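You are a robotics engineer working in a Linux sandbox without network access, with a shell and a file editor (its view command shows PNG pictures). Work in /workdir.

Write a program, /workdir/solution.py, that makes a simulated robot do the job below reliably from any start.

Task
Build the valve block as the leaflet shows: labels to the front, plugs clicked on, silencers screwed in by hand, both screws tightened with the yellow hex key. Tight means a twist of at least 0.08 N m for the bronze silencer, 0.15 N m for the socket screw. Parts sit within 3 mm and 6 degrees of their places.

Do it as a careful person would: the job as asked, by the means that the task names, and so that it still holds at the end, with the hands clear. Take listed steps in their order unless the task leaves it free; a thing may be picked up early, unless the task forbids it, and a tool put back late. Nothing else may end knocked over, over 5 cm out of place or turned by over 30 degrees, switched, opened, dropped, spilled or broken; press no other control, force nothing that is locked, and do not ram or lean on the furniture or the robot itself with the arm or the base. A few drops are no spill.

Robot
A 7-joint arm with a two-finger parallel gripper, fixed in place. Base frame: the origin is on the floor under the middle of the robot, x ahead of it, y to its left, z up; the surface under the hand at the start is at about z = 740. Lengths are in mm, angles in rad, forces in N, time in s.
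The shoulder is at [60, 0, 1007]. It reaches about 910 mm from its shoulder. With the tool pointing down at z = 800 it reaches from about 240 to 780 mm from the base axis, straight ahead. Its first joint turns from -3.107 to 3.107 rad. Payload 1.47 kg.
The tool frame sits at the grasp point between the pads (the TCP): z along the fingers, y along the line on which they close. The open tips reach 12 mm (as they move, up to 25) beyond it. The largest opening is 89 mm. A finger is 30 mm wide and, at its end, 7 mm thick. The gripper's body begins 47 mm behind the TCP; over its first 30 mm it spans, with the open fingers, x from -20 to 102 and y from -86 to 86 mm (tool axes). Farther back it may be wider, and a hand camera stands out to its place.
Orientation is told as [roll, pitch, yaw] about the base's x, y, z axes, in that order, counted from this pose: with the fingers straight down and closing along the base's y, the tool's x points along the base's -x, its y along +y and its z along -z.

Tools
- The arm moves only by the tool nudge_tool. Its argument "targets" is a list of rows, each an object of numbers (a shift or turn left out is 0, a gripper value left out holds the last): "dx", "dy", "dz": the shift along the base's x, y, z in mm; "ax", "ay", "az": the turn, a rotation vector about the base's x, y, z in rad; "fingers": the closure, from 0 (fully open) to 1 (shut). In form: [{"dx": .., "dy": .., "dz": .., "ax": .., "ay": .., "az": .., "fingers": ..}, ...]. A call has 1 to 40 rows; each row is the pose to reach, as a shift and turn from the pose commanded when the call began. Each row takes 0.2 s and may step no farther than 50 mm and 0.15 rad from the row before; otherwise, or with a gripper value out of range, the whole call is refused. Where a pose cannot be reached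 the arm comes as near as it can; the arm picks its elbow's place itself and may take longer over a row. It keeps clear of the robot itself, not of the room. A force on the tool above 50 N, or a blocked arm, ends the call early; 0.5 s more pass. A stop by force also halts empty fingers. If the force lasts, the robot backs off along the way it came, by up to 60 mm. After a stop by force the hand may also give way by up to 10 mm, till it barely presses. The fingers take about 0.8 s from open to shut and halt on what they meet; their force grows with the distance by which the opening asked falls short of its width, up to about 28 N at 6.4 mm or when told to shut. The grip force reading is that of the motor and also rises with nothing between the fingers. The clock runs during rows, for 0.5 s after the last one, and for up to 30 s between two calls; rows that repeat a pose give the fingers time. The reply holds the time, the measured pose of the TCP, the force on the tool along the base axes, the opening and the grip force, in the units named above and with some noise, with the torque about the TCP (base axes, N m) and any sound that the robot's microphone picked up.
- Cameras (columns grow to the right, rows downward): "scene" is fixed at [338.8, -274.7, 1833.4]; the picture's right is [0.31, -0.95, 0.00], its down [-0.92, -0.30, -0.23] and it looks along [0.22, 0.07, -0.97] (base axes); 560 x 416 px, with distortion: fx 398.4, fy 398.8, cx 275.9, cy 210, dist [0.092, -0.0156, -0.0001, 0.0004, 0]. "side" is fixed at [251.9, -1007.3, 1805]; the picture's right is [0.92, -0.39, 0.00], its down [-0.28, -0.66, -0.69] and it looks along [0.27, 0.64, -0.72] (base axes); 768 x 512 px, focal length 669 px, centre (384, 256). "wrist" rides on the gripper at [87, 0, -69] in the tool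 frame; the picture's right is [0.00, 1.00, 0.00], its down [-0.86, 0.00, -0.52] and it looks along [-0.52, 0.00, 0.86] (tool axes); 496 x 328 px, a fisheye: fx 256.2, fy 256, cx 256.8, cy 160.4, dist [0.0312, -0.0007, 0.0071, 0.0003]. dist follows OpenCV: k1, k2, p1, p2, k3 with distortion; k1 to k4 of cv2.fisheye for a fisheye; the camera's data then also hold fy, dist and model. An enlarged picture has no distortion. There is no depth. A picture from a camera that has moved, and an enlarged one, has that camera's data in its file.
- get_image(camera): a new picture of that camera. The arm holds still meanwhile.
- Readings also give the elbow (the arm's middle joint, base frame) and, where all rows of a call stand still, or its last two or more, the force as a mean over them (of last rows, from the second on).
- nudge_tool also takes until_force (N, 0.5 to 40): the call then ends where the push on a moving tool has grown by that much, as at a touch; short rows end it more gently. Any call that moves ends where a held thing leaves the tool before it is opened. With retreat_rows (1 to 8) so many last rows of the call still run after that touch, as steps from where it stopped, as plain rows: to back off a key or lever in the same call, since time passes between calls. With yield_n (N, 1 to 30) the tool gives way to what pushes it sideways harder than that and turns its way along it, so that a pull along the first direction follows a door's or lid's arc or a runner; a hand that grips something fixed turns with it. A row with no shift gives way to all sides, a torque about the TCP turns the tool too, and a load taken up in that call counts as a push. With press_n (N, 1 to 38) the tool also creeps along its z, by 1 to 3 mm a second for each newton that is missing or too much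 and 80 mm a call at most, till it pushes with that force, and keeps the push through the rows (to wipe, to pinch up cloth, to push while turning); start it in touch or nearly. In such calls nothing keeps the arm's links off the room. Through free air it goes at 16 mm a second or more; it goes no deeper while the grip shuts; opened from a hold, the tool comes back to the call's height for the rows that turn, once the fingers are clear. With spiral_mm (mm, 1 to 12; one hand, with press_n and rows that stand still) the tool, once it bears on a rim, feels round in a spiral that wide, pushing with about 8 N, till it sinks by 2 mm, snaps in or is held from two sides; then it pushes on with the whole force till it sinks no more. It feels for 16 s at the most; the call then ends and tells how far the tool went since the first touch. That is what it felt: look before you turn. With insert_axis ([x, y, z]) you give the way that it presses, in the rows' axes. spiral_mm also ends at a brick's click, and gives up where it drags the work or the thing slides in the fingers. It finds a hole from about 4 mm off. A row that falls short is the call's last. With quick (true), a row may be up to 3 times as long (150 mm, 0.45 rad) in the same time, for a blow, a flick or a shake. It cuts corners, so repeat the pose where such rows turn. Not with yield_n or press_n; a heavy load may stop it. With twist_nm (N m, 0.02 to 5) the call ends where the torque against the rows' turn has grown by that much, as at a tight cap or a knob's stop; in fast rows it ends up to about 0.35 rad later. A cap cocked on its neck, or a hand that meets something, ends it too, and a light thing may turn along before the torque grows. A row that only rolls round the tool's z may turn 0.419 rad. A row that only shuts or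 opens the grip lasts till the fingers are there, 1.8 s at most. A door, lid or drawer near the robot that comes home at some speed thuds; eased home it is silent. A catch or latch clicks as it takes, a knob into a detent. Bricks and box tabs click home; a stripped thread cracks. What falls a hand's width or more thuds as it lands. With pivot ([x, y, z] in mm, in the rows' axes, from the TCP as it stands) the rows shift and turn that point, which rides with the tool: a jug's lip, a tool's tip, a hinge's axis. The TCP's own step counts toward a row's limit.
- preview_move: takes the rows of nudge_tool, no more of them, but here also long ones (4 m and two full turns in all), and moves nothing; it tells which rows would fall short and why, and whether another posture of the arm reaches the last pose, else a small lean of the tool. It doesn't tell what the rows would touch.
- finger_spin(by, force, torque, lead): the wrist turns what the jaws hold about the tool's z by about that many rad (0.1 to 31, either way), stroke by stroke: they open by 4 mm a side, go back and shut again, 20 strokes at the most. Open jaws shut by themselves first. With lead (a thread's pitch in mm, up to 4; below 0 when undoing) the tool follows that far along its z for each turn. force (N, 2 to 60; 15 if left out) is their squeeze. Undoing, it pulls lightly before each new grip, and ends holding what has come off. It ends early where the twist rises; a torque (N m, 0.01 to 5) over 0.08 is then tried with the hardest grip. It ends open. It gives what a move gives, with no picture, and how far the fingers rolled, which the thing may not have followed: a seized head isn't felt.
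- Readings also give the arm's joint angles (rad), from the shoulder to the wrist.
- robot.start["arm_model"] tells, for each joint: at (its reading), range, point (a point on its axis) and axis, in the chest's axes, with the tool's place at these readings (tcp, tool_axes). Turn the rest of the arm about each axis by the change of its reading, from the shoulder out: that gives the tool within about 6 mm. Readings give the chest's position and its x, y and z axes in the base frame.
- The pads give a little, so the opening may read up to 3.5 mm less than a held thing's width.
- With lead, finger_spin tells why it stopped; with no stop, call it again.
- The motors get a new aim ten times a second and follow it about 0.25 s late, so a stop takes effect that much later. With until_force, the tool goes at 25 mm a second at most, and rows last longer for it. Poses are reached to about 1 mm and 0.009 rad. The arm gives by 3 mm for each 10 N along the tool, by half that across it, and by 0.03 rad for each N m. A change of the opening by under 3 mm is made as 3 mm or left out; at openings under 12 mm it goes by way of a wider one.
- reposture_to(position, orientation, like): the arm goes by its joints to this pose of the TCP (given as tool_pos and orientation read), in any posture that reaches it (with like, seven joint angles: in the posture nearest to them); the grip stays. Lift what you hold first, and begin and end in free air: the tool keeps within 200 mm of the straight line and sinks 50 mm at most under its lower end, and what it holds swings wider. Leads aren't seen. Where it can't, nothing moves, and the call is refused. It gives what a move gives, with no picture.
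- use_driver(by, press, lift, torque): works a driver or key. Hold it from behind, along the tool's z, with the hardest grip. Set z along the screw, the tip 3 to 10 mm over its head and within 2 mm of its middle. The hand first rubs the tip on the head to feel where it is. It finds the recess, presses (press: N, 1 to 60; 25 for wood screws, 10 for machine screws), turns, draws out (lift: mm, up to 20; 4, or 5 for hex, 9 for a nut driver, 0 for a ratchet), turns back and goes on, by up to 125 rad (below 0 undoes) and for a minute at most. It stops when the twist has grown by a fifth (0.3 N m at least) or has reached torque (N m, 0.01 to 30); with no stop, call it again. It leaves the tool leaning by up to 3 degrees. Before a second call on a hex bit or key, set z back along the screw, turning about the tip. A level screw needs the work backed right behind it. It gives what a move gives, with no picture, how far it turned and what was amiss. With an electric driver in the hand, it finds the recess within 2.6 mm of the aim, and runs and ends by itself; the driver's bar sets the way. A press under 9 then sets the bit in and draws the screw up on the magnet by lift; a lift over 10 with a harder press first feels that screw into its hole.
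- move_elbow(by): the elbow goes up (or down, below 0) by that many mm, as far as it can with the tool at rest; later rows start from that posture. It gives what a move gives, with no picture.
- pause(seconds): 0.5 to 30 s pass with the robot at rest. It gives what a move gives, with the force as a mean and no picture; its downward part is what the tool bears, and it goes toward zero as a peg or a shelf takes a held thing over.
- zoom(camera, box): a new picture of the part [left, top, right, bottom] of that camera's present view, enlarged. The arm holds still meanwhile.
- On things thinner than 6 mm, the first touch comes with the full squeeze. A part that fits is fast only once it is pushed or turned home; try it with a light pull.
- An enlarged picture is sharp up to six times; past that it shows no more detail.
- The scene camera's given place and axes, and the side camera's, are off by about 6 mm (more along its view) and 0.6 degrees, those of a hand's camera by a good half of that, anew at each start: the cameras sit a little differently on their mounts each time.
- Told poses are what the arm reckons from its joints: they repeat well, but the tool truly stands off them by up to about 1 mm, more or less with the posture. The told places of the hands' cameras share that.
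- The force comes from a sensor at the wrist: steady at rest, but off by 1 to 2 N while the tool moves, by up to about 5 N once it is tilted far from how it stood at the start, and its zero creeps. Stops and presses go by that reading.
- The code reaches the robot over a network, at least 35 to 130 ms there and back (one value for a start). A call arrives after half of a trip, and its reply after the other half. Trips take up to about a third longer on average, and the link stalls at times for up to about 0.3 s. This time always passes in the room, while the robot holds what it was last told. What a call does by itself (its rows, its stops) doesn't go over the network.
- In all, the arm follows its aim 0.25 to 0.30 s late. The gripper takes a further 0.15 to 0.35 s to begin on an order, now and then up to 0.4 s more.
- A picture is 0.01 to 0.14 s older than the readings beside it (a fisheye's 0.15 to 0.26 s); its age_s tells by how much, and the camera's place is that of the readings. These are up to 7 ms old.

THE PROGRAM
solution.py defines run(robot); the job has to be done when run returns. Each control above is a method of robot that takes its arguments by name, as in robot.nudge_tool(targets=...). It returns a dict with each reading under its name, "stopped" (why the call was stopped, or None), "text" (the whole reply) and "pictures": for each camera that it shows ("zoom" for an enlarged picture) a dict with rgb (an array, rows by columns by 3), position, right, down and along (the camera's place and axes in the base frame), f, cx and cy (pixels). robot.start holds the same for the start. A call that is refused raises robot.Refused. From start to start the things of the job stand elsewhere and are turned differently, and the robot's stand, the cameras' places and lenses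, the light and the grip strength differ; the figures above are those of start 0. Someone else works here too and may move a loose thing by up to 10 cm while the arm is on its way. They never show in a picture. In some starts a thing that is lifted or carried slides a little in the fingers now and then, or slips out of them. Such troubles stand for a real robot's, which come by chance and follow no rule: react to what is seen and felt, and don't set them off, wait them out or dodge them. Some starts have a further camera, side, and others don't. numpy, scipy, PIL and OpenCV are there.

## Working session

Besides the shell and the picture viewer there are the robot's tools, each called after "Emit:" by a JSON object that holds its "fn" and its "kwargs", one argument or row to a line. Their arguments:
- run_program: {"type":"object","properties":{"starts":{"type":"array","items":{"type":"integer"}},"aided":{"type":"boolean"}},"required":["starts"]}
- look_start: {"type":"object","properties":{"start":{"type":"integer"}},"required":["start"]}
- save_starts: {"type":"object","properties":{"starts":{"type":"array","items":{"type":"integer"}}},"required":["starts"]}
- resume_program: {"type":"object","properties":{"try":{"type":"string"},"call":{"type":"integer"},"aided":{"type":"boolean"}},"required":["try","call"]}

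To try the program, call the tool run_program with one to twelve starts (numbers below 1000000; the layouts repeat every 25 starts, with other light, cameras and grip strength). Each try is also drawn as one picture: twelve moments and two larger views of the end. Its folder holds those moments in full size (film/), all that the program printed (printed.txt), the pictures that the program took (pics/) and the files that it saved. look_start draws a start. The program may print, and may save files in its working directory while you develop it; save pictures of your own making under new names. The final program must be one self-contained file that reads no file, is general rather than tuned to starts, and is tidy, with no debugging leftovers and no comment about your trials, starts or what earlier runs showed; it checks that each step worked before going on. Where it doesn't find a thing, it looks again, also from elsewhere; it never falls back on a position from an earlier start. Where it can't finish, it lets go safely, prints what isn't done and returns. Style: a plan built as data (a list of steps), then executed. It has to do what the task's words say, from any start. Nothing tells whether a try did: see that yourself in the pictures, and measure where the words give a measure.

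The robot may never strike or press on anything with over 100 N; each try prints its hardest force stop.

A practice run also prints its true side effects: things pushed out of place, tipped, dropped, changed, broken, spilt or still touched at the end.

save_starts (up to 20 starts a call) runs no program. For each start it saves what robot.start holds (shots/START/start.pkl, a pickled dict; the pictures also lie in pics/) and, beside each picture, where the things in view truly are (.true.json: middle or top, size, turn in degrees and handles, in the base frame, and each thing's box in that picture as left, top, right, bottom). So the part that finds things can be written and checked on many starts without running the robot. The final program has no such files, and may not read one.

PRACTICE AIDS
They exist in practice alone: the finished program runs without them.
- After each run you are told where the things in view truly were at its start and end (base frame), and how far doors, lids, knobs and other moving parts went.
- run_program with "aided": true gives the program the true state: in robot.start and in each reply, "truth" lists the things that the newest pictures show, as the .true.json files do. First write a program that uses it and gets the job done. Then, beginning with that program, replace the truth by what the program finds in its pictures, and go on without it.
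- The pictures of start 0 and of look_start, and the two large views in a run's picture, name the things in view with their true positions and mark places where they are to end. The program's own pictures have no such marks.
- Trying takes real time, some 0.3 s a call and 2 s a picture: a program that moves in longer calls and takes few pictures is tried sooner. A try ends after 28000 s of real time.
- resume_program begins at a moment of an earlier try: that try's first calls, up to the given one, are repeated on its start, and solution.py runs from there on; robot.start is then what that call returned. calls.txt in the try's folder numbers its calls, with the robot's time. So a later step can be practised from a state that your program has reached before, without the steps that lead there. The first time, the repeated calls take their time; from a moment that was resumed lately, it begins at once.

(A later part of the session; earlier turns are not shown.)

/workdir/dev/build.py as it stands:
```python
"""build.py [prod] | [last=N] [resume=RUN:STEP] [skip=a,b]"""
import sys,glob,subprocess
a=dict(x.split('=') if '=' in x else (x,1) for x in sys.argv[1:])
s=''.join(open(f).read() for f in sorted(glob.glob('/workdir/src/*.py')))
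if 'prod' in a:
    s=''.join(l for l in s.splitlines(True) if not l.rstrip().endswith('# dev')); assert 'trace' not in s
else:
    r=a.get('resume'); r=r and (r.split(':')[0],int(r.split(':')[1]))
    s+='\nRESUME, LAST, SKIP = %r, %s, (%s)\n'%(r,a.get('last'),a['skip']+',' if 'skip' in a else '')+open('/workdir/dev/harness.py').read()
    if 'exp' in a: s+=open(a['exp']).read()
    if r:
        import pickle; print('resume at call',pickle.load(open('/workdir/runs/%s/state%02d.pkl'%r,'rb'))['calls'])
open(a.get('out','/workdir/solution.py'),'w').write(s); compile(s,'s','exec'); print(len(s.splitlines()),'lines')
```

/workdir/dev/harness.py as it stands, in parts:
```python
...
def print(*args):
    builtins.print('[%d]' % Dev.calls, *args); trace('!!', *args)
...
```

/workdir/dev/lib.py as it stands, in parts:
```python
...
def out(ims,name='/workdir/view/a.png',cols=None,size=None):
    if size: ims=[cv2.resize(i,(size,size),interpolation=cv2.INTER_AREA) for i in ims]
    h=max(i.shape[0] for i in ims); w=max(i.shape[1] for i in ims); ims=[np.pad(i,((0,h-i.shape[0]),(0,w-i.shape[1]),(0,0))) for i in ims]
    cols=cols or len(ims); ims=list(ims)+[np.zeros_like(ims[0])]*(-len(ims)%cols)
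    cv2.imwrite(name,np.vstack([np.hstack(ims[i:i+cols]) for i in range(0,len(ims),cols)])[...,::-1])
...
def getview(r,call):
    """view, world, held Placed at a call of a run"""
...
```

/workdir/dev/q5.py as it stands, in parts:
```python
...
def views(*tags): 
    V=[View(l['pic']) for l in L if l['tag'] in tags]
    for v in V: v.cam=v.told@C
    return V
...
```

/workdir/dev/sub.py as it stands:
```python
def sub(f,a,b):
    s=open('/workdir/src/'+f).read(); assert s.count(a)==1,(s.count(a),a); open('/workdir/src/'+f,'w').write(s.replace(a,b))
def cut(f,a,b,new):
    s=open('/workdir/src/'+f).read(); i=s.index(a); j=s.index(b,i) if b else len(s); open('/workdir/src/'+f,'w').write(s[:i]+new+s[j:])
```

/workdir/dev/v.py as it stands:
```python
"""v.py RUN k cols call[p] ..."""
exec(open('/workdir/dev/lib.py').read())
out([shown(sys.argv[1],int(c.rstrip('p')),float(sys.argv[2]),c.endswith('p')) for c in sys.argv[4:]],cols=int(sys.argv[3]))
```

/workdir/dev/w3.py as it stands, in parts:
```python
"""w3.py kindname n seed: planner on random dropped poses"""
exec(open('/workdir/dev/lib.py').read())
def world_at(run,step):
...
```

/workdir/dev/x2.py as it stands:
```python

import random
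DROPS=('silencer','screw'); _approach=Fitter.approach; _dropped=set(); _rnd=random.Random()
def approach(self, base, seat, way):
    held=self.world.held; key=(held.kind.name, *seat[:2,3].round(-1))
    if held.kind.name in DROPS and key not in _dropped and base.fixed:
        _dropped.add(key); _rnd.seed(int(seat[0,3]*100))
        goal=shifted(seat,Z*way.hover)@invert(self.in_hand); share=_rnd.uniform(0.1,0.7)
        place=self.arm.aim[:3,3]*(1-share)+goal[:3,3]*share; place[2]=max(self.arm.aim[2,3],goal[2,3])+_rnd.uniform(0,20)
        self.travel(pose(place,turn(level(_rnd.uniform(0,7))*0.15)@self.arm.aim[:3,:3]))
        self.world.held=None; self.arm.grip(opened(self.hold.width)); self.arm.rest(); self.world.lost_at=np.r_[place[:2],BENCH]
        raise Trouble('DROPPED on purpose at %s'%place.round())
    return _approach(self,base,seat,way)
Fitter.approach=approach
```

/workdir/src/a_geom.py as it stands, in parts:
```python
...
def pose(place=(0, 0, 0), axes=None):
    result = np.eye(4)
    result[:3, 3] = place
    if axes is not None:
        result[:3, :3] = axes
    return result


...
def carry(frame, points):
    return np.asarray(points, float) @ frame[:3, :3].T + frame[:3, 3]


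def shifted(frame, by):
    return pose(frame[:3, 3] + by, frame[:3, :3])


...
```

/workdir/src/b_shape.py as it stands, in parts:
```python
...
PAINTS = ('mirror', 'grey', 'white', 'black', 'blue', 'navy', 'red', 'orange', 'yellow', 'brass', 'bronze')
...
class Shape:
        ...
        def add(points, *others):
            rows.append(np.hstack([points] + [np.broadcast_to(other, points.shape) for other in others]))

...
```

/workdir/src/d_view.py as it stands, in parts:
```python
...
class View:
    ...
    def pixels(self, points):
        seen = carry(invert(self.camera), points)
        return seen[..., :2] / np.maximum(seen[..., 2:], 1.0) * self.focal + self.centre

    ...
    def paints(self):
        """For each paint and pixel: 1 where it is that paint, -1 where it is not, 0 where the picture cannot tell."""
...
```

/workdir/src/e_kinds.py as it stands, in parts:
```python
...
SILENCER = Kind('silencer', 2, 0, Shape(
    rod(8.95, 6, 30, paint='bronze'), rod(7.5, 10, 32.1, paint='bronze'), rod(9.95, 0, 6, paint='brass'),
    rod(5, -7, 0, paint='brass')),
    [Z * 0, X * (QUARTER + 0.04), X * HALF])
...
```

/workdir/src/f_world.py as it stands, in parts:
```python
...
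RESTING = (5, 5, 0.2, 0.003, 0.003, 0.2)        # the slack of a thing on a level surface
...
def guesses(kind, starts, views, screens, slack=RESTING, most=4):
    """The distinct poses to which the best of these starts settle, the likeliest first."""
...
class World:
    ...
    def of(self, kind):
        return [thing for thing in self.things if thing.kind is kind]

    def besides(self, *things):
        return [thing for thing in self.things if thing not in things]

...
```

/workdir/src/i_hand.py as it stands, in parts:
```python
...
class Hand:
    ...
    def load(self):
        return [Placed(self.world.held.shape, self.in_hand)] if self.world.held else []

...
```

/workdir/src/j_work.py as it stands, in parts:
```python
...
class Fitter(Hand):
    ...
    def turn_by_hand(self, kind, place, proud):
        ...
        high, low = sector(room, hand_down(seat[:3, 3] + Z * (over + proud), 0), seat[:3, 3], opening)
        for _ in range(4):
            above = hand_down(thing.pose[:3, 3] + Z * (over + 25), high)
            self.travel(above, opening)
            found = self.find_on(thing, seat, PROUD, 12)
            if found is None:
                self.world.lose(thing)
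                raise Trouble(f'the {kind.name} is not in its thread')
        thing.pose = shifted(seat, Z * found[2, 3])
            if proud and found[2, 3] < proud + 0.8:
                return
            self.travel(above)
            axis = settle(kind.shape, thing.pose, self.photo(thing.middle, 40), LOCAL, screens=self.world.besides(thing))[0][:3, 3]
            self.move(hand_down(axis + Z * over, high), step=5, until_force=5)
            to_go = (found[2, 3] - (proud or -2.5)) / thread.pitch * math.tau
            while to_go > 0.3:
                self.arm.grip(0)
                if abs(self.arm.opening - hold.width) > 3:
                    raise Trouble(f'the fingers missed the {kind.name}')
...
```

Emit:
{"fn": "run_program", "kwargs": {
  "starts": [112,113,114,115]
}}

```text
start 112: the program crashed; ended at 0 s after 0 calls; force stops 0; side effects: none; picture: runs/026_start112/film.png
truly, at the start (base frame, mm): air valve middle [698.0, 339.0, 760.0], turned -23.0 degrees; air valve middle [746.0, 254.0, 760.0], turned -84.0 degrees; air valve middle [742.0, 193.0, 760.0], turned -61.0 degrees; blanking block middle [590.0, 419.0, 757.0], turned 105.0 degrees; clamp bar middle [429.0, -239.0, 747.0], turned -100.0 degrees; indicator plug middle [551.0, 216.0, 753.0], turned -54.0 degrees; indicator plug middle [627.0, 245.0, 749.0], turned -74.0 degrees; indicator plug middle [545.0, 77.0, 753.0], turned -124.0 degrees; bronze silencer middle [602.0, -291.0, 778.0], turned -107.0 degrees; socket screw middle [578.0, -371.0, 761.0], turned -107.0 degrees; bronze silencer middle [590.0, -331.0, 778.0], turned -107.0 degrees; socket screw middle [566.0, -411.0, 761.0], turned -107.0 degrees; t-handle hex key middle [731.0, -215.0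, 801.0], turned -58.0 degrees; parts holder middle [584.0, -351.0, 753.0], turned -107.0 degrees; key holder middle [731.0, -215.0, 766.0], turned -58.0 degrees
truly, at the end (base frame, mm): air valve middle [698.0, 339.0, 760.0], turned -23.0 degrees; air valve middle [746.0, 254.0, 760.0], turned -84.0 degrees; air valve middle [742.0, 193.0, 760.0], turned -61.0 degrees; blanking block middle [590.0, 419.0, 757.0], turned 105.0 degrees; clamp bar middle [429.0, -239.0, 747.0], turned -100.0 degrees; indicator plug middle [551.0, 216.0, 753.0], turned -54.0 degrees; indicator plug middle [627.0, 245.0, 749.0], turned -74.0 degrees; indicator plug middle [545.0, 77.0, 753.0], turned -124.0 degrees; bronze silencer middle [602.0, -291.0, 778.0], turned -107.0 degrees; socket screw middle [578.0, -371.0, 761.0], turned -107.0 degrees; bronze silencer middle [590.0, -331.0, 778.0], turned -107.0 degrees; socket screw middle [566.0, -411.0, 761.0], turned -107.0 degrees; t-handle hex key middle [731.0, -215.0, 801.0], turned -58.0 degrees; parts holder middle [584.0, -351.0, 753.0], turned -107.0 degrees; key holder middle [731.0, -215.0, 766.0], turned -58.0 degrees
Traceback (most recent call last):
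  File "solution.py", line 1795
    if proud and found[2, 3] < proud + 0.8:
IndentationError: unexpected indent

start 113: the program crashed; ended at 0 s after 0 calls; force stops 0; side effects: none; picture: runs/026_start113/film.png
truly, at the start (base frame, mm): air valve middle [775.0, 364.0, 760.0], turned -78.0 degrees; air valve middle [792.0, 255.0, 760.0], turned -74.0 degrees; air valve middle [676.0, 204.0, 760.0], turned -103.0 degrees; blanking block middle [542.0, 445.0, 757.0], turned -39.0 degrees; clamp bar middle [412.0, 195.0, 747.0], turned 93.0 degrees; indicator plug middle [671.0, 345.0, 753.0], turned -53.0 degrees; indicator plug middle [639.0, 278.0, 749.0], turned 48.0 degrees; indicator plug middle [539.0, 117.0, 753.0], turned -90.0 degrees; bronze silencer middle [472.0, -114.0, 778.0], turned -68.0 degrees; socket screw middle [503.0, -192.0, 761.0], turned -68.0 degrees; bronze silencer middle [488.0, -153.0, 778.0], turned -68.0 degrees; socket screw middle [519.0, -231.0, 761.0], turned -68.0 degrees
truly, at the end (base frame, mm): air valve middle [775.0, 364.0, 760.0], turned -78.0 degrees; air valve middle [792.0, 255.0, 760.0], turned -74.0 degrees; air valve middle [676.0, 204.0, 760.0], turned -103.0 degrees; blanking block middle [542.0, 445.0, 757.0], turned -39.0 degrees; clamp bar middle [412.0, 195.0, 747.0], turned 93.0 degrees; indicator plug middle [671.0, 345.0, 753.0], turned -53.0 degrees; indicator plug middle [639.0, 278.0, 749.0], turned 48.0 degrees; indicator plug middle [539.0, 117.0, 753.0], turned -90.0 degrees; bronze silencer middle [472.0, -114.0, 778.0], turned -68.0 degrees; socket screw middle [503.0, -192.0, 761.0], turned -68.0 degrees; bronze silencer middle [488.0, -153.0, 778.0], turned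 -68.0 degrees; socket screw middle [519.0, -231.0, 761.0], turned -68.0 degrees
Traceback (most recent call last):
  File "solution.py", line 1795
    if proud and found[2, 3] < proud + 0.8:
IndentationError: unexpected indent

start 114: the program crashed; ended at 0 s after 0 calls; force stops 0; side effects: none; picture: runs/026_start114/film.png
truly, at the start (base frame, mm): air valve middle [674.0, 271.0, 760.0], turned -108.0 degrees; air valve middle [787.0, 131.0, 760.0], turned 144.0 degrees; air valve middle [658.0, 126.0, 760.0], turned -73.0 degrees; blanking block middle [749.0, 379.0, 757.0], turned -122.0 degrees; clamp bar middle [451.0, 64.0, 747.0], turned -177.0 degrees; indicator plug middle [481.0, 263.0, 749.0], turned 3.0 degrees; indicator plug middle [530.0, 177.0, 753.0], turned -110.0 degrees; indicator plug middle [577.0, 145.0, 753.0], turned -81.0 degrees; bronze silencer middle [517.0, -332.0, 778.0], turned -50.0 degrees; socket screw middle [570.0, -396.0, 761.0], turned -50.0 degrees; bronze silencer middle [544.0, -364.0, 778.0], turned -50.0 degrees; socket screw middle [597.0, -429.0, 761.0], turned -50.0 degrees
truly, at the end (base frame, mm): air valve middle [674.0, 271.0, 760.0], turned -108.0 degrees; air valve middle [787.0, 131.0, 760.0], turned 144.0 degrees; air valve middle [658.0, 126.0, 760.0], turned -73.0 degrees; blanking block middle [749.0, 379.0, 757.0], turned -122.0 degrees; clamp bar middle [451.0, 64.0, 747.0], turned -177.0 degrees; indicator plug middle [481.0, 263.0, 749.0], turned 3.0 degrees; indicator plug middle [530.0, 177.0, 753.0], turned -110.0 degrees; indicator plug middle [577.0, 145.0, 753.0], turned -81.0 degrees; bronze silencer middle [517.0, -332.0, 778.0], turned -50.0 degrees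; socket screw middle [570.0, -396.0, 761.0], turned -50.0 degrees; bronze silencer middle [544.0, -364.0, 778.0], turned -50.0 degrees; socket screw middle [597.0, -429.0, 761.0], turned -50.0 degrees
Traceback (most recent call last):
  File "solution.py", line 1795
    if proud and found[2, 3] < proud + 0.8:
IndentationError: unexpected indent

start 115: the program crashed; ended at 0 s after 0 calls; force stops 0; side effects: none; picture: runs/026_start115/film.png
truly, at the start (base frame, mm): air valve middle [669.0, 177.0, 760.0], turned -93.0 degrees; air valve middle [758.0, 95.0, 760.0], turned -100.0 degrees; air valve middle [682.0, 25.0, 760.0], turned 12.0 degrees; blanking block middle [680.0, 297.0, 757.0], turned 123.0 degrees; clamp bar middle [456.0, -55.0, 747.0], turned 156.0 degrees; indicator plug middle [596.0, 144.0, 753.0], turned -106.0 degrees; indicator plug middle [547.0, 126.0, 753.0], turned -112.0 degrees; indicator plug middle [733.0, 23.0, 753.0], turned -79.0 degrees; bronze silencer middle [522.0, -313.0, 778.0], turned -64.0 degrees; socket screw middle [559.0, -389.0, 761.0], turned -64.0 degrees; bronze silencer middle [540.0, -351.0, 778.0], turned -64.0 degrees; socket screw middle [577.0, -427.0, 761.0], turned -64.0 degrees; parts holder middle [550.0, -370.0, 753.0], turned -64.0 degrees
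truly, at the end (base frame, mm): air valve middle [669.0, 177.0, 760.0], turned -93.0 degrees; air valve middle [758.0, 95.0, 760.0], turned -100.0 degrees; air valve middle [682.0, 25.0, 760.0], turned 12.0 degrees; blanking block middle [680.0, 297.0, 757.0], turned 123.0 degrees; clamp bar middle [456.0, -55.0, 747.0], turned 156.0 degrees; indicator plug middle [596.0, 144.0, 753.0], turned -106.0 degrees; indicator plug middle [547.0, 126.0, 753.0], turned -112.0 degrees; indicator plug middle [733.0, 23.0, 753.0], turned -79.0 degrees; bronze silencer middle [522.0, -313.0, 778.0], turned -64.0 degrees; socket screw middle [559.0, -389.0, 761.0], turned -64.0 degrees; bronze silencer middle [540.0, -351.0, 778.0], turned -64.0 degrees; socket screw middle [577.0, -427.0, 761.0], turned -64.0 degrees; parts holder middle [550.0, -370.0, 753.0], turned -64.0 degrees
Traceback (most recent call last):
  File "solution.py", line 1795
    if proud and found[2, 3] < proud + 0.8:
IndentationError: unexpected indent
```

```bash
cd /workdir && python3 - <<'EOF'
exec(open('/workdir/dev/sub.py').read())
sub('j_work.py','''
        thing.pose = shifted(seat, Z * found[2, 3])
''','''
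            thing.pose = shifted(seat, Z * found[2, 3])
''')
EOF
cat >> dev/build.py <<'EOF'
import ast,builtins,symtable,re
top=symtable.symtable(s,'s','exec'); G={x.get_name() for x in top.get_symbols() if x.is_assigned() or x.is_imported() or x.is_namespace()}|set(dir(builtins))
used=set()
def walk(t):
    for x in t.get_symbols():
        if x.is_referenced() and (x.is_global() or t is top):
            used.add(x.get_name())
            if x.get_name() not in G: print('UNDEFINED',x.get_name(),'in',t.get_name())
    for c in t.get_children(): walk(c)
walk(top)
tree=ast.parse(s); attrs={n.attr for n in ast.walk(tree) if isinstance(n,ast.Attribute) and isinstance(n.ctx,ast.Load)}
defs={n.name for n in ast.walk(tree) if isinstance(n,ast.FunctionDef)}|{n.attr for n in ast.walk(tree) if isinstance(n,ast.Attribute) and isinstance(n.ctx,ast.Store)}
for n in ast.walk(tree):
    if isinstance(n,ast.Attribute) and ast.unparse(n.value) in('self','self.arm','self.world','arm','world','view','room') and n.attr not in defs and n.attr not in('__dict__',): print('NO ATTR',ast.unparse(n))
if 'prod' in a:
    print('unused:',sorted((G-set(dir(builtins)))-used-{'run'}),sorted(n.name for c in tree.body if isinstance(c,ast.ClassDef) for n in c.body if isinstance(n,ast.FunctionDef) and n.name not in attrs and n.name[0]!='_'))
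    print('long lines:',sum(len(l)>130 for l in s.splitlines()))
EOF
python3 dev/build.py prod out=/tmp/p.py;  python3 dev/build.py skip=2,4,5,6,7,8,9,10,11,12,13,14,17 last=19 exp=dev/x2.py; sed -n '/def turn_by_hand/,/def check_tight/p' src/j_work.py; sed -n '/def search/,/def choose/p' src/i_hand.py
```

```text
1910 lines
unused: [] ['rest']
long lines: 10
2007 lines
    def turn_by_hand(self, kind, place, proud):
        """Turns a threaded part with the fingers: till it is tight, or only till it stands `proud` mm over its seat."""
        seat, thread, hold = self.seat(place), THREADS[kind], HOLDS[kind][0]
        thing, opening = self.mount(kind, place), opened(hold.width)
        over = kind.shape.hull[:, 2].max() - thread.bite + tip_depth(hold.width)
        room = Room(self.world.besides(thing))
        high, low = sector(room, hand_down(seat[:3, 3] + Z * (over + proud), 0), seat[:3, 3], opening)
        for _ in range(4):
            above = hand_down(thing.pose[:3, 3] + Z * (over + 25), high)
            self.travel(above, opening)
            found = self.find_on(thing, seat, PROUD, 12)
            if found is None:
                self.world.lose(thing)
                raise Trouble(f'the {kind.name} is not in its thread')
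            thing.pose = shifted(seat, Z * found[2, 3])
            if proud and found[2, 3] < proud + 0.8:
                return
            self.travel(above)
            axis = settle(kind.shape, thing.pose, self.photo(thing.middle, 40), LOCAL, screens=self.world.besides(thing))[0][:3, 3]
            self.move(hand_down(axis + Z * over, high), step=5, until_force=5)
            to_go = (found[2, 3] - (proud or -2.5)) / thread.pitch * math.tau
            while to_go > 0.3:
                self.arm.grip(0)
                if abs(self.arm.opening - hold.width) > 3:
                    raise Trouble(f'the fingers missed the {kind.name}')
                gone, tight = self.wind(axis, min(high - low, to_go), thread.twist / 2 if proud else thread.twist, 0.14 if proud else 0.1)
                self.arm.grip(opening)
                to_go -= gone
                thing.pose = shifted(seat, Z * max(thing.pose[2, 3] - seat[2, 3] - gone * thread.pitch / math.tau, 0))
                if tight:
                    self.rise(25)
                    return self.check_tight(thing, seat)
                if to_go > 0.3:
                    self.swing(axis, gone)
                    self.move(hand_down(np.r_[axis[:2], thing.pose[2, 3] + over], high))
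            self.rise(25)
        raise Trouble(f'the {kind.name} does not run down')

    def check_tight(self, thing, seat):
    def search(self, kinds, rounds=ROUNDS):
        """Looks for the missing things of these kinds: first where one was lost, then all over the bench."""
        spot, self.world.lost_at = self.world.lost_at, None
        looks = [functools.partial(self.view_from, tool) for tools in rounds for tool in tools]
        if spot is not None:
            self.world.review([self.look_at(spot, 150, 310, QUARTER)])
            looks.insert(0, functools.partial(self.look_at, spot, 150, 310, -QUARTER))
        for look in looks:
            if not any(map(self.world.lacks, kinds)):
                break
            self.world.review([look()])

    def choose(self, kind, serves):
```

Emit:
{"fn": "run_program", "kwargs": {
  "starts": [112,113,114,115]
}}

```text
start 112: the program ran to its end; ended at 399 s after 87 calls; force stops 0; side effects: none; picture: runs/027_start112/film.png
truly, at the start (base frame, mm): air valve middle [698.0, 339.0, 760.0], turned -23.0 degrees; air valve middle [746.0, 254.0, 760.0], turned -84.0 degrees; air valve middle [742.0, 193.0, 760.0], turned -61.0 degrees; blanking block middle [590.0, 419.0, 757.0], turned 105.0 degrees; clamp bar middle [429.0, -239.0, 747.0], turned -100.0 degrees; indicator plug middle [551.0, 216.0, 753.0], turned -54.0 degrees; indicator plug middle [627.0, 245.0, 749.0], turned -74.0 degrees; indicator plug middle [545.0, 77.0, 753.0], turned -124.0 degrees; bronze silencer middle [602.0, -291.0, 778.0], turned -107.0 degrees; socket screw middle [578.0, -371.0, 761.0], turned -107.0 degrees; bronze silencer middle [590.0, -331.0, 778.0], turned -107.0 degrees; socket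 screw middle [566.0, -411.0, 761.0], turned -107.0 degrees; t-handle hex key middle [731.0, -215.0, 801.0], turned -58.0 degrees; parts holder middle [584.0, -351.0, 753.0], turned -107.0 degrees; key holder middle [731.0, -215.0, 766.0], turned -58.0 degrees
truly, at the end (base frame, mm): air valve middle [698.0, 339.0, 760.0], turned -23.0 degrees; air valve middle [746.0, 254.0, 760.0], turned -84.0 degrees; air valve middle [742.0, 193.0, 760.0], turned -61.0 degrees; blanking block middle [590.0, 419.0, 757.0], turned 105.0 degrees; clamp bar middle [429.0, -239.0, 747.0], turned -100.0 degrees; indicator plug middle [551.0, 216.0, 753.0], turned -54.0 degrees; indicator plug middle [627.0, 245.0, 749.0], turned -74.0 degrees; indicator plug middle [545.0, 77.0, 753.0], turned -124.0 degrees; bronze silencer middle [628.0, -260.0, 750.0], turned 97.0 degrees; socket screw middle [578.0, -371.0, 761.0], turned -107.0 degrees; bronze silencer middle [658.0, 72.0, 792.0], turned -146.0 degrees; socket screw middle [566.0, -411.0, 761.0], turned -107.0 degrees; t-handle hex key middle [731.0, -215.0, 801.0], turned -58.0 degrees; key holder middle [731.0, -215.0, 766.0], turned -58.0 degrees; leaflet middle [903.0, -20.0, 873.0], turned -91.0 degrees
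[37] start the left silencer in its port: DROPPED on purpose at [ 620. -170.  873.]
[70] start the right silencer in its port: no sure way to pick the silencer was found
[73] start the right silencer in its port: no sure way to pick the silencer was found
[75] start the right silencer in its port: no sure way to pick the silencer was found
[77] start the right silencer in its port: no sure way to pick the silencer was found
[79] start the right silencer in its port: no sure way to pick the silencer was found
[81] start the right silencer in its port: no sure way to pick the silencer was found
[83] start the right silencer in its port: no sure way to pick the silencer was found
[85] start the right silencer in its port: no sure way to pick the silencer was found
[87] Not done from step 3 start the right silencer in its port

start 113: the program ran to its end; ended at 502 s after 288 calls; force stops 0; side effects: none; picture: runs/027_start113/film.png
truly, at the start (base frame, mm): air valve middle [775.0, 364.0, 760.0], turned -78.0 degrees; air valve middle [792.0, 255.0, 760.0], turned -74.0 degrees; air valve middle [676.0, 204.0, 760.0], turned -103.0 degrees; blanking block middle [542.0, 445.0, 757.0], turned -39.0 degrees; clamp bar middle [412.0, 195.0, 747.0], turned 93.0 degrees; indicator plug middle [671.0, 345.0, 753.0], turned -53.0 degrees; indicator plug middle [639.0, 278.0, 749.0], turned 48.0 degrees; indicator plug middle [539.0, 117.0, 753.0], turned -90.0 degrees; bronze silencer middle [472.0, -114.0, 778.0], turned -68.0 degrees; socket screw middle [503.0, -192.0, 761.0], turned -68.0 degrees; bronze silencer middle [488.0, -153.0, 778.0], turned -68.0 degrees; socket screw middle [519.0, -231.0, 761.0], turned -68.0 degrees
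truly, at the end (base frame, mm): air valve middle [775.0, 364.0, 760.0], turned -78.0 degrees; air valve middle [792.0, 255.0, 760.0], turned -74.0 degrees; air valve middle [676.0, 204.0, 760.0], turned -103.0 degrees; blanking block middle [542.0, 445.0, 757.0], turned -39.0 degrees; clamp bar middle [629.0, 21.0, 816.0], turned 90.0 degrees; indicator plug middle [671.0, 345.0, 753.0], turned -53.0 degrees; indicator plug middle [639.0, 278.0, 749.0], turned 48.0 degrees; indicator plug middle [539.0, 117.0, 753.0], turned -90.0 degrees; bronze silencer middle [658.0, -82.0, 792.0], turned -21.0 degrees; socket screw middle [628.0, -58.0, 825.0], turned 23.0 degrees; bronze silencer middle [658.0, 122.0, 792.0], turned -121.0 degrees; socket screw middle [628.0, 98.0, 825.0], turned -170.0 degrees; t-handle hex key middle [696.0, -199.0, 801.0], turned -128.0 degrees; key holder middle [696.0, -199.0, 766.0], turned -128.0 degrees; parts holder middle [496.0, -172.0, 753.0], turned -68.0 degrees; leaflet middle [903.0, -6.0, 873.0], turned -90.0 degrees
[37] start the left silencer in its port: DROPPED on purpose at [508. -69. 863.]
[104] start the right silencer in its port: DROPPED on purpose at [591. -67. 855.]
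[187] start the left screw in its post: DROPPED on purpose at [579. -16. 897.]
[243] start the right screw in its post: DROPPED on purpose at [543.  -8. 891.]
[287] done

start 114: the program ran to its end; ended at 806 s after 524 calls; force stops 0; side effects: none; picture: runs/027_start114/film.png
truly, at the start (base frame, mm): air valve middle [674.0, 271.0, 760.0], turned -108.0 degrees; air valve middle [787.0, 131.0, 760.0], turned 144.0 degrees; air valve middle [658.0, 126.0, 760.0], turned -73.0 degrees; blanking block middle [749.0, 379.0, 757.0], turned -122.0 degrees; clamp bar middle [451.0, 64.0, 747.0], turned -177.0 degrees; indicator plug middle [481.0, 263.0, 749.0], turned 3.0 degrees; indicator plug middle [530.0, 177.0, 753.0], turned -110.0 degrees; indicator plug middle [577.0, 145.0, 753.0], turned -81.0 degrees; bronze silencer middle [517.0, -332.0, 778.0], turned -50.0 degrees; socket screw middle [570.0, -396.0, 761.0], turned -50.0 degrees; bronze silencer middle [544.0, -364.0, 778.0], turned -50.0 degrees; socket screw middle [597.0, -429.0, 761.0], turned -50.0 degrees
truly, at the end (base frame, mm): air valve middle [674.0, 271.0, 760.0], turned -108.0 degrees; air valve middle [787.0, 131.0, 760.0], turned 144.0 degrees; air valve middle [658.0, 126.0, 760.0], turned -73.0 degrees; blanking block middle [749.0, 379.0, 757.0], turned -122.0 degrees; clamp bar middle [451.0, 64.0, 747.0], turned -177.0 degrees; indicator plug middle [481.0, 263.0, 749.0], turned 3.0 degrees; indicator plug middle [530.0, 177.0, 753.0], turned -110.0 degrees; indicator plug middle [577.0, 145.0, 753.0], turned -81.0 degrees; bronze silencer middle [658.0, 22.0, 792.0], turned 113.0 degrees; socket screw middle [570.0, -396.0, 761.0],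 turned -50.0 degrees; bronze silencer middle [412.0, 33.0, 750.0], turned 136.0 degrees; socket screw middle [597.0, -429.0, 761.0], turned -50.0 degrees; t-handle hex key middle [723.0, -284.0, 801.0], turned -81.0 degrees
[34] start the left silencer in its port: the silencer slipped out of the fingers
[46] start the left silencer in its port: DROPPED on purpose at [623. -96. 871.]
[79] start the left silencer in its port: the silencer is not where it was
[220] start the right silencer in its port: no silencer is to be seen
[263] start the right silencer in its port: no silencer is to be seen
[306] start the right silencer in its port: no silencer is to be seen
[349] start the right silencer in its port: no silencer is to be seen
[392] start the right silencer in its port: no silencer is to be seen
[435] start the right silencer in its port: no silencer is to be seen
[478] start the right silencer in its port: no silencer is to be seen
[521] start the right silencer in its port: no silencer is to be seen
[523] Not done from step 3 start the right silencer in its port

start 115: the program ran to its end; ended at 259 s after 144 calls; force stops 0; side effects: none; picture: runs/027_start115/film.png
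truly, at the start (base frame, mm): air valve middle [669.0, 177.0, 760.0], turned -93.0 degrees; air valve middle [758.0, 95.0, 760.0], turned -100.0 degrees; air valve middle [682.0, 25.0, 760.0], turned 12.0 degrees; blanking block middle [680.0, 297.0, 757.0], turned 123.0 degrees; clamp bar middle [456.0, -55.0, 747.0], turned 156.0 degrees; indicator plug middle [596.0, 144.0, 753.0], turned -106.0 degrees; indicator plug middle [547.0, 126.0, 753.0], turned -112.0 degrees; indicator plug middle [733.0, 23.0, 753.0], turned -79.0 degrees; bronze silencer middle [522.0, -313.0, 778.0], turned -64.0 degrees; socket screw middle [559.0, -389.0, 761.0], turned -64.0 degrees; bronze silencer middle [540.0, -351.0, 778.0], turned -64.0 degrees; socket screw middle [577.0, -427.0, 761.0], turned -64.0 degrees; parts holder middle [550.0, -370.0, 753.0], turned -64.0 degrees
truly, at the end (base frame, mm): air valve middle [669.0, 177.0, 760.0], turned -93.0 degrees; air valve middle [758.0, 95.0, 760.0], turned -100.0 degrees; air valve middle [682.0, 25.0, 760.0], turned 12.0 degrees; blanking block middle [680.0, 297.0, 757.0], turned 123.0 degrees; clamp bar middle [456.0, -55.0, 747.0], turned 156.0 degrees; indicator plug middle [596.0, 144.0, 753.0], turned -106.0 degrees; indicator plug middle [547.0, 126.0, 753.0], turned -112.0 degrees; indicator plug middle [733.0, 23.0, 753.0], turned -79.0 degrees; bronze silencer middle [658.0, -78.0, 792.0], turned -127.0 degrees; socket screw middle [558.0, -388.0, 761.0], turned -64.0 degrees; bronze silencer middle [489.0, 439.0, 750.0], turned -158.0 degrees; socket screw middle [576.0, -426.0, 761.0], turned -64.0 degrees
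[36] start the left silencer in its port: DROPPED on purpose at [ 537. -288.  863.]
[70] start the right silencer in its port: the silencer slipped out of the fingers
[83] start the right silencer in its port: DROPPED on purpose at [ 578. -328.  872.]
[94] start the right silencer in its port: the silencer slipped out of the fingers
[106] start the right silencer in its port: the hand did not get there: the held thing left the tool; the commanded pose is now the measured one
[120] start the right silencer in its port: the fingers did not find the silencer as it was seen
[127] start the right silencer in its port: the fingers did not find the silencer as it was seen
[134] start the right silencer in its port: the fingers did not find the silencer as it was seen
[141] start the right silencer in its port: the fingers did not find the silencer as it was seen
[143] Not done from step 3 start the right silencer in its port
```

```bash
cd /workdir; L(){ awk -v a=$2 -v b=$3 '$1>=a && $1<=b' runs/$1/log.txt | sed 's/stopped in row [0-9]*: the //' | cut -c1-${4:-170}; }; L 027_start112 36 72 | grep -v " base \| over "; echo; L 027_start115 66 130 | grep -v " base \| over "
```

```text
  36   83.2 >> heard: thud
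  37   84.1 !! start the left silencer in its port: DROPPED on purpose at [ 620. -170.  873.]
  39   86.2 noticed silencer <[ 640.5 -257.7  749.8] yaw -1.48 zz -0.04> P(a661 s1.00 p0.88 e0.92 m287)
  41  100.8 examined silencer <[ 589.1 -331.5  765.9] yaw 2.62 zz 1.00> P(a544 s1.00 p0.84 e0.93 m263) [(3, 0)]
  41  100.8 pick silencer <[ 589.1 -331.5  765.9] yaw -0.89 zz 1.00> 19 <[ 0.  0. 41.] yaw 1.57 zz -1.00> None
  44  105.3 before closing P(a604 s1.00 p0.74 e0.92 m242) 1.374
  49  110.8 held 0 [-0.13  0.17 -0.03][ 0.     0.007 -0.   ] P(a584 s0.97 p0.57 e0.88 m203) P(a584 s0.97 p0.57 e0.88 m203)
  52  115.7 rim -0.029 force on the tool changed by as much as was asked
  54  116.7 held 0 [-0.03  0.07 -0.  ][0.    0.002 0.   ] P(a585 s0.97 p0.59 e0.88 m202) P(a585 s0.97 p0.59 e0.88 m202)
  57  120.6 tap [0. 0. 0.] [ 0.54 -0.43  6.31] [-0.6  0.2  0.3]
  59  121.6 held 0 [-0.09 -0.01 -0.01][-0.     0.003  0.   ] P(a583 s0.96 p0.58 e0.89 m206) P(a583 s0.96 p0.58 e0.89 m206)
  62  125.4 tap [-0.3  0.3  0. ] [0.12 0.17 5.31] [-0.5 -0.2 -0.7]
  62  125.4 home 5.290 False
  64  129.5 wind 1.440 0.013 [-4.1 -1.7 -0.8] None
  67  132.5 measured silencer [-0.13 -0.92 -0.03] [-0.1   0.4  -0.24][-0.004  0.     0.003] P(a555 s1.00 p0.83 e0.95 m271)
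  67  132.5 ==== step 2 screw the left silencer tight by hand cpu 48
  67  132.5 ==== step 3 start the right silencer in its port cpu 48
  70  147.7 examined silencer <[ 639.8 -257.5  749.8] yaw -1.46 zz -0.04> P(a620 s1.00 p0.85 e0.91 m210) [(1, 0)]
  70  147.7 !! start the right silencer in its port: no sure way to pick the silencer was found

  68  123.3 before closing P(a611 s1.00 p0.86 e0.92 m254) 0.335
  70  126.6 >> held thing left the tool
  70  126.6 !! start the right silencer in its port: the silencer slipped out of the fingers
  73  130.6 noticed silencer <[ 539.7 -350.4  765.9] yaw -2.64 zz 1.00> P(a603 s1.00 p0.91 e0.84 m223)
  75  133.5 examined silencer <[ 539.9 -350.6  766. ] yaw -2.92 zz 1.00> P(a541 s1.00 p0.90 e0.96 m283) [(0, 0)]
  75  133.5 pick silencer <[ 539.9 -350.6  766. ] yaw -0.55 zz 1.00> 19 <[ 0.  0. 41.] yaw 1.57 zz -1.00> None
  78  138.4 before closing P(a611 s1.00 p0.75 e0.94 m251) 0.696
  82  144.5 >> heard: thud
  83  145.6 !! start the right silencer in its port: DROPPED on purpose at [ 578. -328.  872.]
  85  147.5 noticed silencer <[ 558.6 -262.7  772.1] yaw 2.56 zz -1.00> P(a511 s1.00 p0.83 e0.90 m216)
  88  155.2 examined silencer <[ 559.  -262.3  772.1] yaw 2.43 zz -1.00> P(a536 s1.00 p0.91 e0.91 m212) [(1, 0)]
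  88  155.2 pick silencer <[ 559.  -262.3  772.1] yaw 2.03 zz -1.00> 19 <[ 0. -0.  5.] yaw -1.57 zz 1.00> <[ 504.8 -225.6  763.5] yaw 2.82 zz -0.54>
  91  160.3 before closing P(a609 s1.00 p0.91 e0.86 m219) 0.246
  94  166.4 !! start the right silencer in its port: the silencer slipped out of the fingers
  95  167.6 REFUSED reposture_to it found no way there; nothing moved
 106  192.5 >> heard: thud
 106  192.5 >> stopped: the held thing left the tool
 106  192.5 !! start the right silencer in its port: the hand did not get there: the held thing left the tool; the commanded pose is now the measured one
 112  203.8 noticed silencer <[493.9 428.8 749.8] yaw -2.66 zz -0.04> P(a633 s1.00 p0.96 e0.88 m246)
 115  211.0 examined silencer <[495.2 428.1 749.9] yaw -2.65 zz -0.04> P(a591 s1.00 p0.88 e0.88 m231) [(180, 41)]
 115  211.0 pick silencer <[495.1 428.3 749.9] yaw 0.49 zz -0.04> 19 <[  0.  -22.2  22. ] yaw 1.57 zz -0.50> <[500. 440. 747.] yaw 0.79 zz 1.00>
 118  216.6 before closing P(a463 s1.00 p0.35 e0.79 m133) 0.650
 120  219.9 !! start the right silencer in its port: the fingers did not find the silencer as it was seen
 122  222.6 examined silencer <[494.8 427.8 749.9] yaw -2.65 zz -0.04> P(a591 s1.00 p0.88 e0.89 m237) []
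 122  222.6 pick silencer <[494.8 427.9 749.9] yaw 0.49 zz -0.04> 19 <[  0.  -22.2  21.9] yaw 1.57 zz -0.50> <[500. 440. 747.] yaw 0.79 zz 1.00>
 125  228.2 before closing P(a464 s1.00 p0.38 e0.87 m179) 0.538
 127  231.7 !! start the right silencer in its port: the fingers did not find the silencer as it was seen
 129  234.1 examined silencer <[495.4 427.6 749.9] yaw -2.65 zz -0.04> P(a592 s1.00 p0.88 e0.88 m231) [(583, 41)]
 129  234.1 pick silencer <[495.4 427.6 750. ] yaw 0.49 zz -0.04> 19 <[  0.  -22.2  22. ] yaw 1.57 zz -0.50> <[500. 440. 747.] yaw 0.79 zz 1.00>
```

```bash
cd /workdir; L(){ awk -v a=$2 -v b=$3 '$1>=a && $1<=b' runs/$1/log.txt | sed 's/stopped in row [0-9]*: the //' | cut -c1-${4:-170}; }; L 027_start114 28 222 | grep -v " base \| over \|wind\| tap \|held"; python3 -c "
import pickle
print([d['call'] for d in pickle.load(open('runs/027_start114/views.pkl','rb'))][:70])"
```

```text
  29   62.1 examined silencer <[ 516.8 -331.7  766.2] yaw -0.70 zz 1.00> P(a541 s1.00 p0.84 e0.95 m276) [(3, 0)]
  29   62.1 pick silencer <[ 516.8 -331.7  766.2] yaw -0.07 zz 1.00> 19 <[ 0.  0. 41.] yaw 1.57 zz -1.00> None
  32   66.8 before closing P(a610 s1.00 p0.73 e0.95 m251) 0.358
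  34   70.0 !! start the left silencer in its port: the silencer slipped out of the fingers
  36   71.5 noticed silencer <[ 498.4 -293.6  749.8] yaw -2.37 zz -0.04> P(a679 s1.00 p0.83 e0.77 m189)
  38   81.3 examined silencer <[ 543.5 -364.1  766. ] yaw -0.13 zz 1.00> P(a544 s1.00 p0.83 e0.95 m273) [(3, 0)]
  38   81.3 pick silencer <[ 543.5 -364.1  766. ] yaw -0.65 zz 1.00> 19 <[ 0.  0. 41.] yaw 1.57 zz -1.00> None
  41   85.9 before closing P(a611 s1.00 p0.72 e0.95 m251) 0.401
  46   93.4 !! start the left silencer in its port: DROPPED on purpose at [623. -96. 871.]
  76  136.9 noticed silencer <[403.   22.6 749.8] yaw 2.42 zz -0.04> P(a542 s1.00 p0.82 e0.81 m171)
  79  156.1 !! start the left silencer in its port: the silencer is not where it was
 131  237.9 examined silencer <[ 497.9 -293.   749.9] yaw -2.37 zz -0.04> P(a666 s1.00 p0.88 e0.85 m219) [(191, 42)]
 131  237.9 pick silencer <[ 497.9 -292.8  749.9] yaw -2.36 zz -0.04> 19 <[ 0.  18.7 23. ] yaw -1.57 zz 0.00> <[ 460.  -298.   749.8] yaw 3.14 zz -0.04>
 134  248.9 before closing P(a605 s1.00 p0.82 e0.89 m221) 0.256
 146  265.3 examined silencer <[ 457.4 -298.1  749.8] yaw 3.14 zz -0.04> P(a665 s1.00 p0.87 e0.91 m241) []
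 146  265.3 pick silencer <[ 457.4 -298.1  749.8] yaw 3.14 zz -0.04> 19 <[ 0.  20.6 32. ] yaw 1.57 zz -0.77> None
 149  270.1 before closing P(a659 s1.00 p0.83 e0.89 m229) 0.189
 152  274.2 REFUSED reposture_to it found no way there; nothing moved
 159  287.6 rim 0.442 force on the tool changed by as much as was asked
 172  303.4 home 4.706 False
 177  310.5 measured silencer [-0.36  0.7  -0.09] [-0.23  0.2  -0.52][-0.002 -0.002 -0.   ] P(a659 s1.00 p0.82 e0.88 m232)
 177  310.5 ==== step 2 screw the left silencer tight by hand cpu 81
 177  310.5 ==== step 3 start the right silencer in its port cpu 81
 220  370.7 !! start the right silencer in its port: no silencer is to be seen
[3, 6, 8, 11, 14, 17, 20, 23, 26, 29, 32, 36, 38, 41, 48, 51, 54, 57, 59, 62, 65, 68, 71, 74, 76, 79, 82, 85, 88, 91, 93, 96, 99, 102, 105, 107, 110, 113, 116, 119, 122, 125, 128, 131, 134, 139, 146, 149, 156, 161, 165, 170, 177, 180, 183, 185, 188, 191, 194, 197, 199, 202, 205, 208, 211, 214, 217, 220, 223, 226]
```

```bash
cd /workdir; python3 dev/v.py 027_start112 0.6 3 39 70 73 ; cp view/a.png /tmp/a1.png; python3 dev/v.py 027_start114 0.6 3 76 79 79p; cp view/a.png /tmp/a2.png;  python3 dev/v.py 027_start115 0.6 3 91 118 118p; python3 -c "
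import cv2,numpy as np
I=[cv2.imread(f) for f in ('/tmp/a1.png','/tmp/a2.png','view/a.png')]; w=max(i.shape[1] for i in I)
cv2.imwrite('view/a.png',np.vstack([np.pad(i,((0,0),(0,w-i.shape[1]),(0,0))) for i in I]))"; sed -n 88,100p runs/027_start115/calls.txt | cut -c1-250
```

```text
88 155.3 s zoom
89 157.2 s nudge_tool
90 160.3 s nudge_tool
91 160.4 s zoom
92 162.4 s nudge_tool
93 163.7 s nudge_tool
94 166.4 s nudge_tool
95 167.6 s nudge_tool
96 170.8 s reposture_to
97 174.0 s reposture_to
98 175.0 s nudge_tool
99 175.2 s zoom
100 179.4 s reposture_to
```

View /workdir/view/a.png

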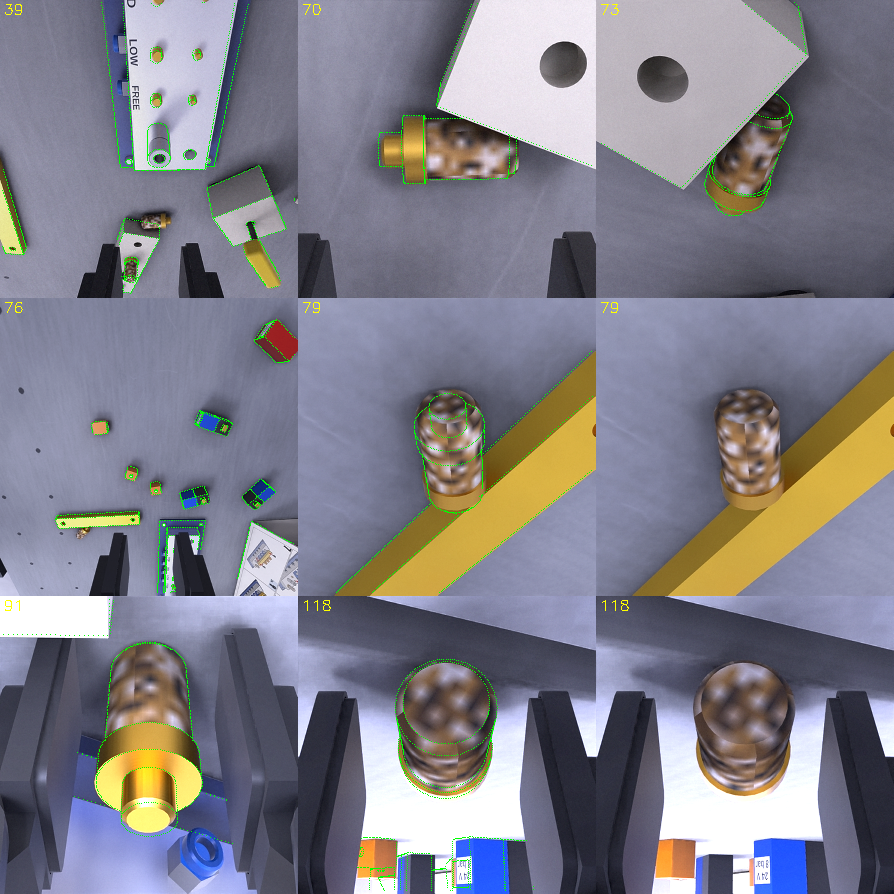

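```bash
cd /workdir; cat > /tmp/d1.py <<'EOF'
exec(open('/workdir/dev/lib.py').read())
v,W,held=getview('027_start114',79); t=[t for t in W.of(SILENCER) if t.pose[0,3]<420][0]
px=v.pixels(carry(t.pose,SILENCER.heart)); S=W.besides(t)
for starts in W.starts(SILENCER,v,px):
    for g in guesses(SILENCER,[t.pose,*starts],[v],S,RESTING,8): print(g.pose[:3,3].round(1),g.pose[:3,2].round(2),np.round(g.proof,2))
ims=[v.rgb,np.dstack([((v.paints[PAINTS.index('bronze')]+1)*127).astype(np.uint8)]*3)]
v,W,held=getview('027_start115',118); ims+=[v.rgb,np.dstack([((v.paints[PAINTS.index('bronze')]+1)*127).astype(np.uint8)]*3)]
out(ims,size=250)
for r,c,p in (('027_start114',79,(250,230)),('027_start115',118,(245,190)),('027_start112',70,(290,260))):
    v,W,held=getview(r,c); m=v.rgb[p[1]-30:p[1]+30,p[0]-25:p[0]+25].reshape(-1,3).mean(0); print(m,v.eye.cast,cv2.cvtColor((m/v.eye.cast/255).astype(np.float32)[None,None],cv2.COLOR_RGB2HSV))
EOF
python3 /tmp/d1.py; cat dev/w3.py
```

```text
[405.6  59.  749.8] [ 0.38 -0.93 -0.04] [634.17   1.     0.99   0.3  -27.45]
[405.9  59.5 749.8] [ 0.34 -0.94 -0.04] [629.67   1.     0.99   0.29 -32.02]
[416.4  37.5 747. ] [0. 0. 1.] [640.16   1.     0.96   0.31 -40.59]
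[414.4  35.1 772.1] [-0.  0. -1.] [610.98   1.     0.98   0.27 -63.58]
[414.1  35.  772.1] [-0.  0. -1.] [609.16   1.     0.98   0.27 -64.87]
[379.8  51.8 749.9] [ 1.    0.04 -0.04] [662.78   1.     1.     0.2  -66.17]
[380.2  51.8 749.9] [ 1.    0.04 -0.04] [663.06   1.     1.     0.2  -66.99]
[407.4  53.3 749.9] [-1.   -0.07 -0.04] [660.12   1.     1.     0.2  -79.6 ]
[378.9  51.4 749.9] [ 1.    0.06 -0.04] [660.97   1.     1.     0.17 -80.8 ]
[110.612       90.84366667  79.338     ] [0.9849624 1.        1.1654135] [[[30.888285    0.39379615  0.44039503]]]
[53.53366667 44.165      42.28366667] [0.972973  1.        1.2072072] [[[27.42417     0.36340275  0.2157675 ]]]
[128.03033333 106.08133333  95.37566667] [1.0079365 1.        1.1507937] [[[31.537405    0.3475301   0.49812636]]]
"""w3.py kindname n seed: planner on random dropped poses"""
exec(open('/workdir/dev/lib.py').read())
def world_at(run,step):
    s=pickle.load(open(f'/workdir/runs/{run}/state{step:02d}.pkl','rb')); W=World()
    for d in s['things']:
        t=Thing(K[d['kind']],d['pose']); t.fixed=d['fixed']; W.things.append(t)
    return W
STEPS={'silencer':(1,3),'valve':(5,6,7),'blanking block':(8,),'plug':(9,11,13),'clamp bar':(15,),'screw':(16,18),'hex key':(20,)}
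RUNS=['025_start100','025_start103','025_start104','025_start109','024_start10','022_start1','022_start2','022_start6']
def case(kind,rng):
    while True:
        run=rng.choice(RUNS); step=rng.choice(STEPS[kind.name])
        try: W=world_at(run,step)
        except FileNotFoundError: continue
        th=W.loose(kind)[rng.integers(len(W.loose(kind)))]; M=W.of(MANIFOLD)[0].pose
        place=np.array(PLAN[step].details[1],float)+Z*4.2*(kind is KEY); seat=M@pose(place)
        p=th.middle+(seat[:3,3]-th.middle)*max(0,rng.uniform(-1,1))+np.r_[rng.normal(size=2)*(80 if not kind.folds else 35),0]
        i=rng.integers(len(kind.rests)); th.pose=kind.standing(turn(Z*rng.uniform(0,7))@kind.rests[i],p,BENCH)
        if not kind.folds and (i==0 or i==2 and rng.random()<0.6): continue
        if Room(W.besides(th)).around(kind.shape,th.pose)>1 and W.floor_at(p)==BENCH and (carry(invert(W.of(LEAFLET)[0].pose),p)[1]<0 or True): return run,step,W,th,seat,i
def desc(p): return 'NONE' if p is None else 'w%d t%.2f%s'%(p.hold.width,tilt_of(p.pose@p.grip),'' if p.goal is None else ' R zz%.1f'%p.goal[2,2])
if __name__=='__main__':
    kind=next(k for k in KINDS if k.name.startswith(sys.argv[1])); rng=np.random.default_rng(int(sys.argv[3])); q=joints_for(lookout(600,10,QUARTER)); only=set(map(int,sys.argv[4:]))
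    for n in range(int(sys.argv[2])):
        run,step,W,th,seat,i=case(kind,rng); t0=time.time()
        if only and n not in only: continue
        serves=lambda h,g: seat_for(seat,kind,Room([t for t in W.things if t.fixed or t.kind is not kind]),h,g) is not None
        p=plan_pick(W,th,serves,q); d=th.middle-SHOULDER
        print(n,run[4:],step,'rest',i,'r%d'%norm(d[:2]),'rel%.1f'%wrap(heading(th.pose[:,2])-heading(d)),'room%d'%Room(W.besides(th)).around(kind.shape,th.pose,60),desc(p),'%.0fs'%(time.time()-t0),flush=True)
```

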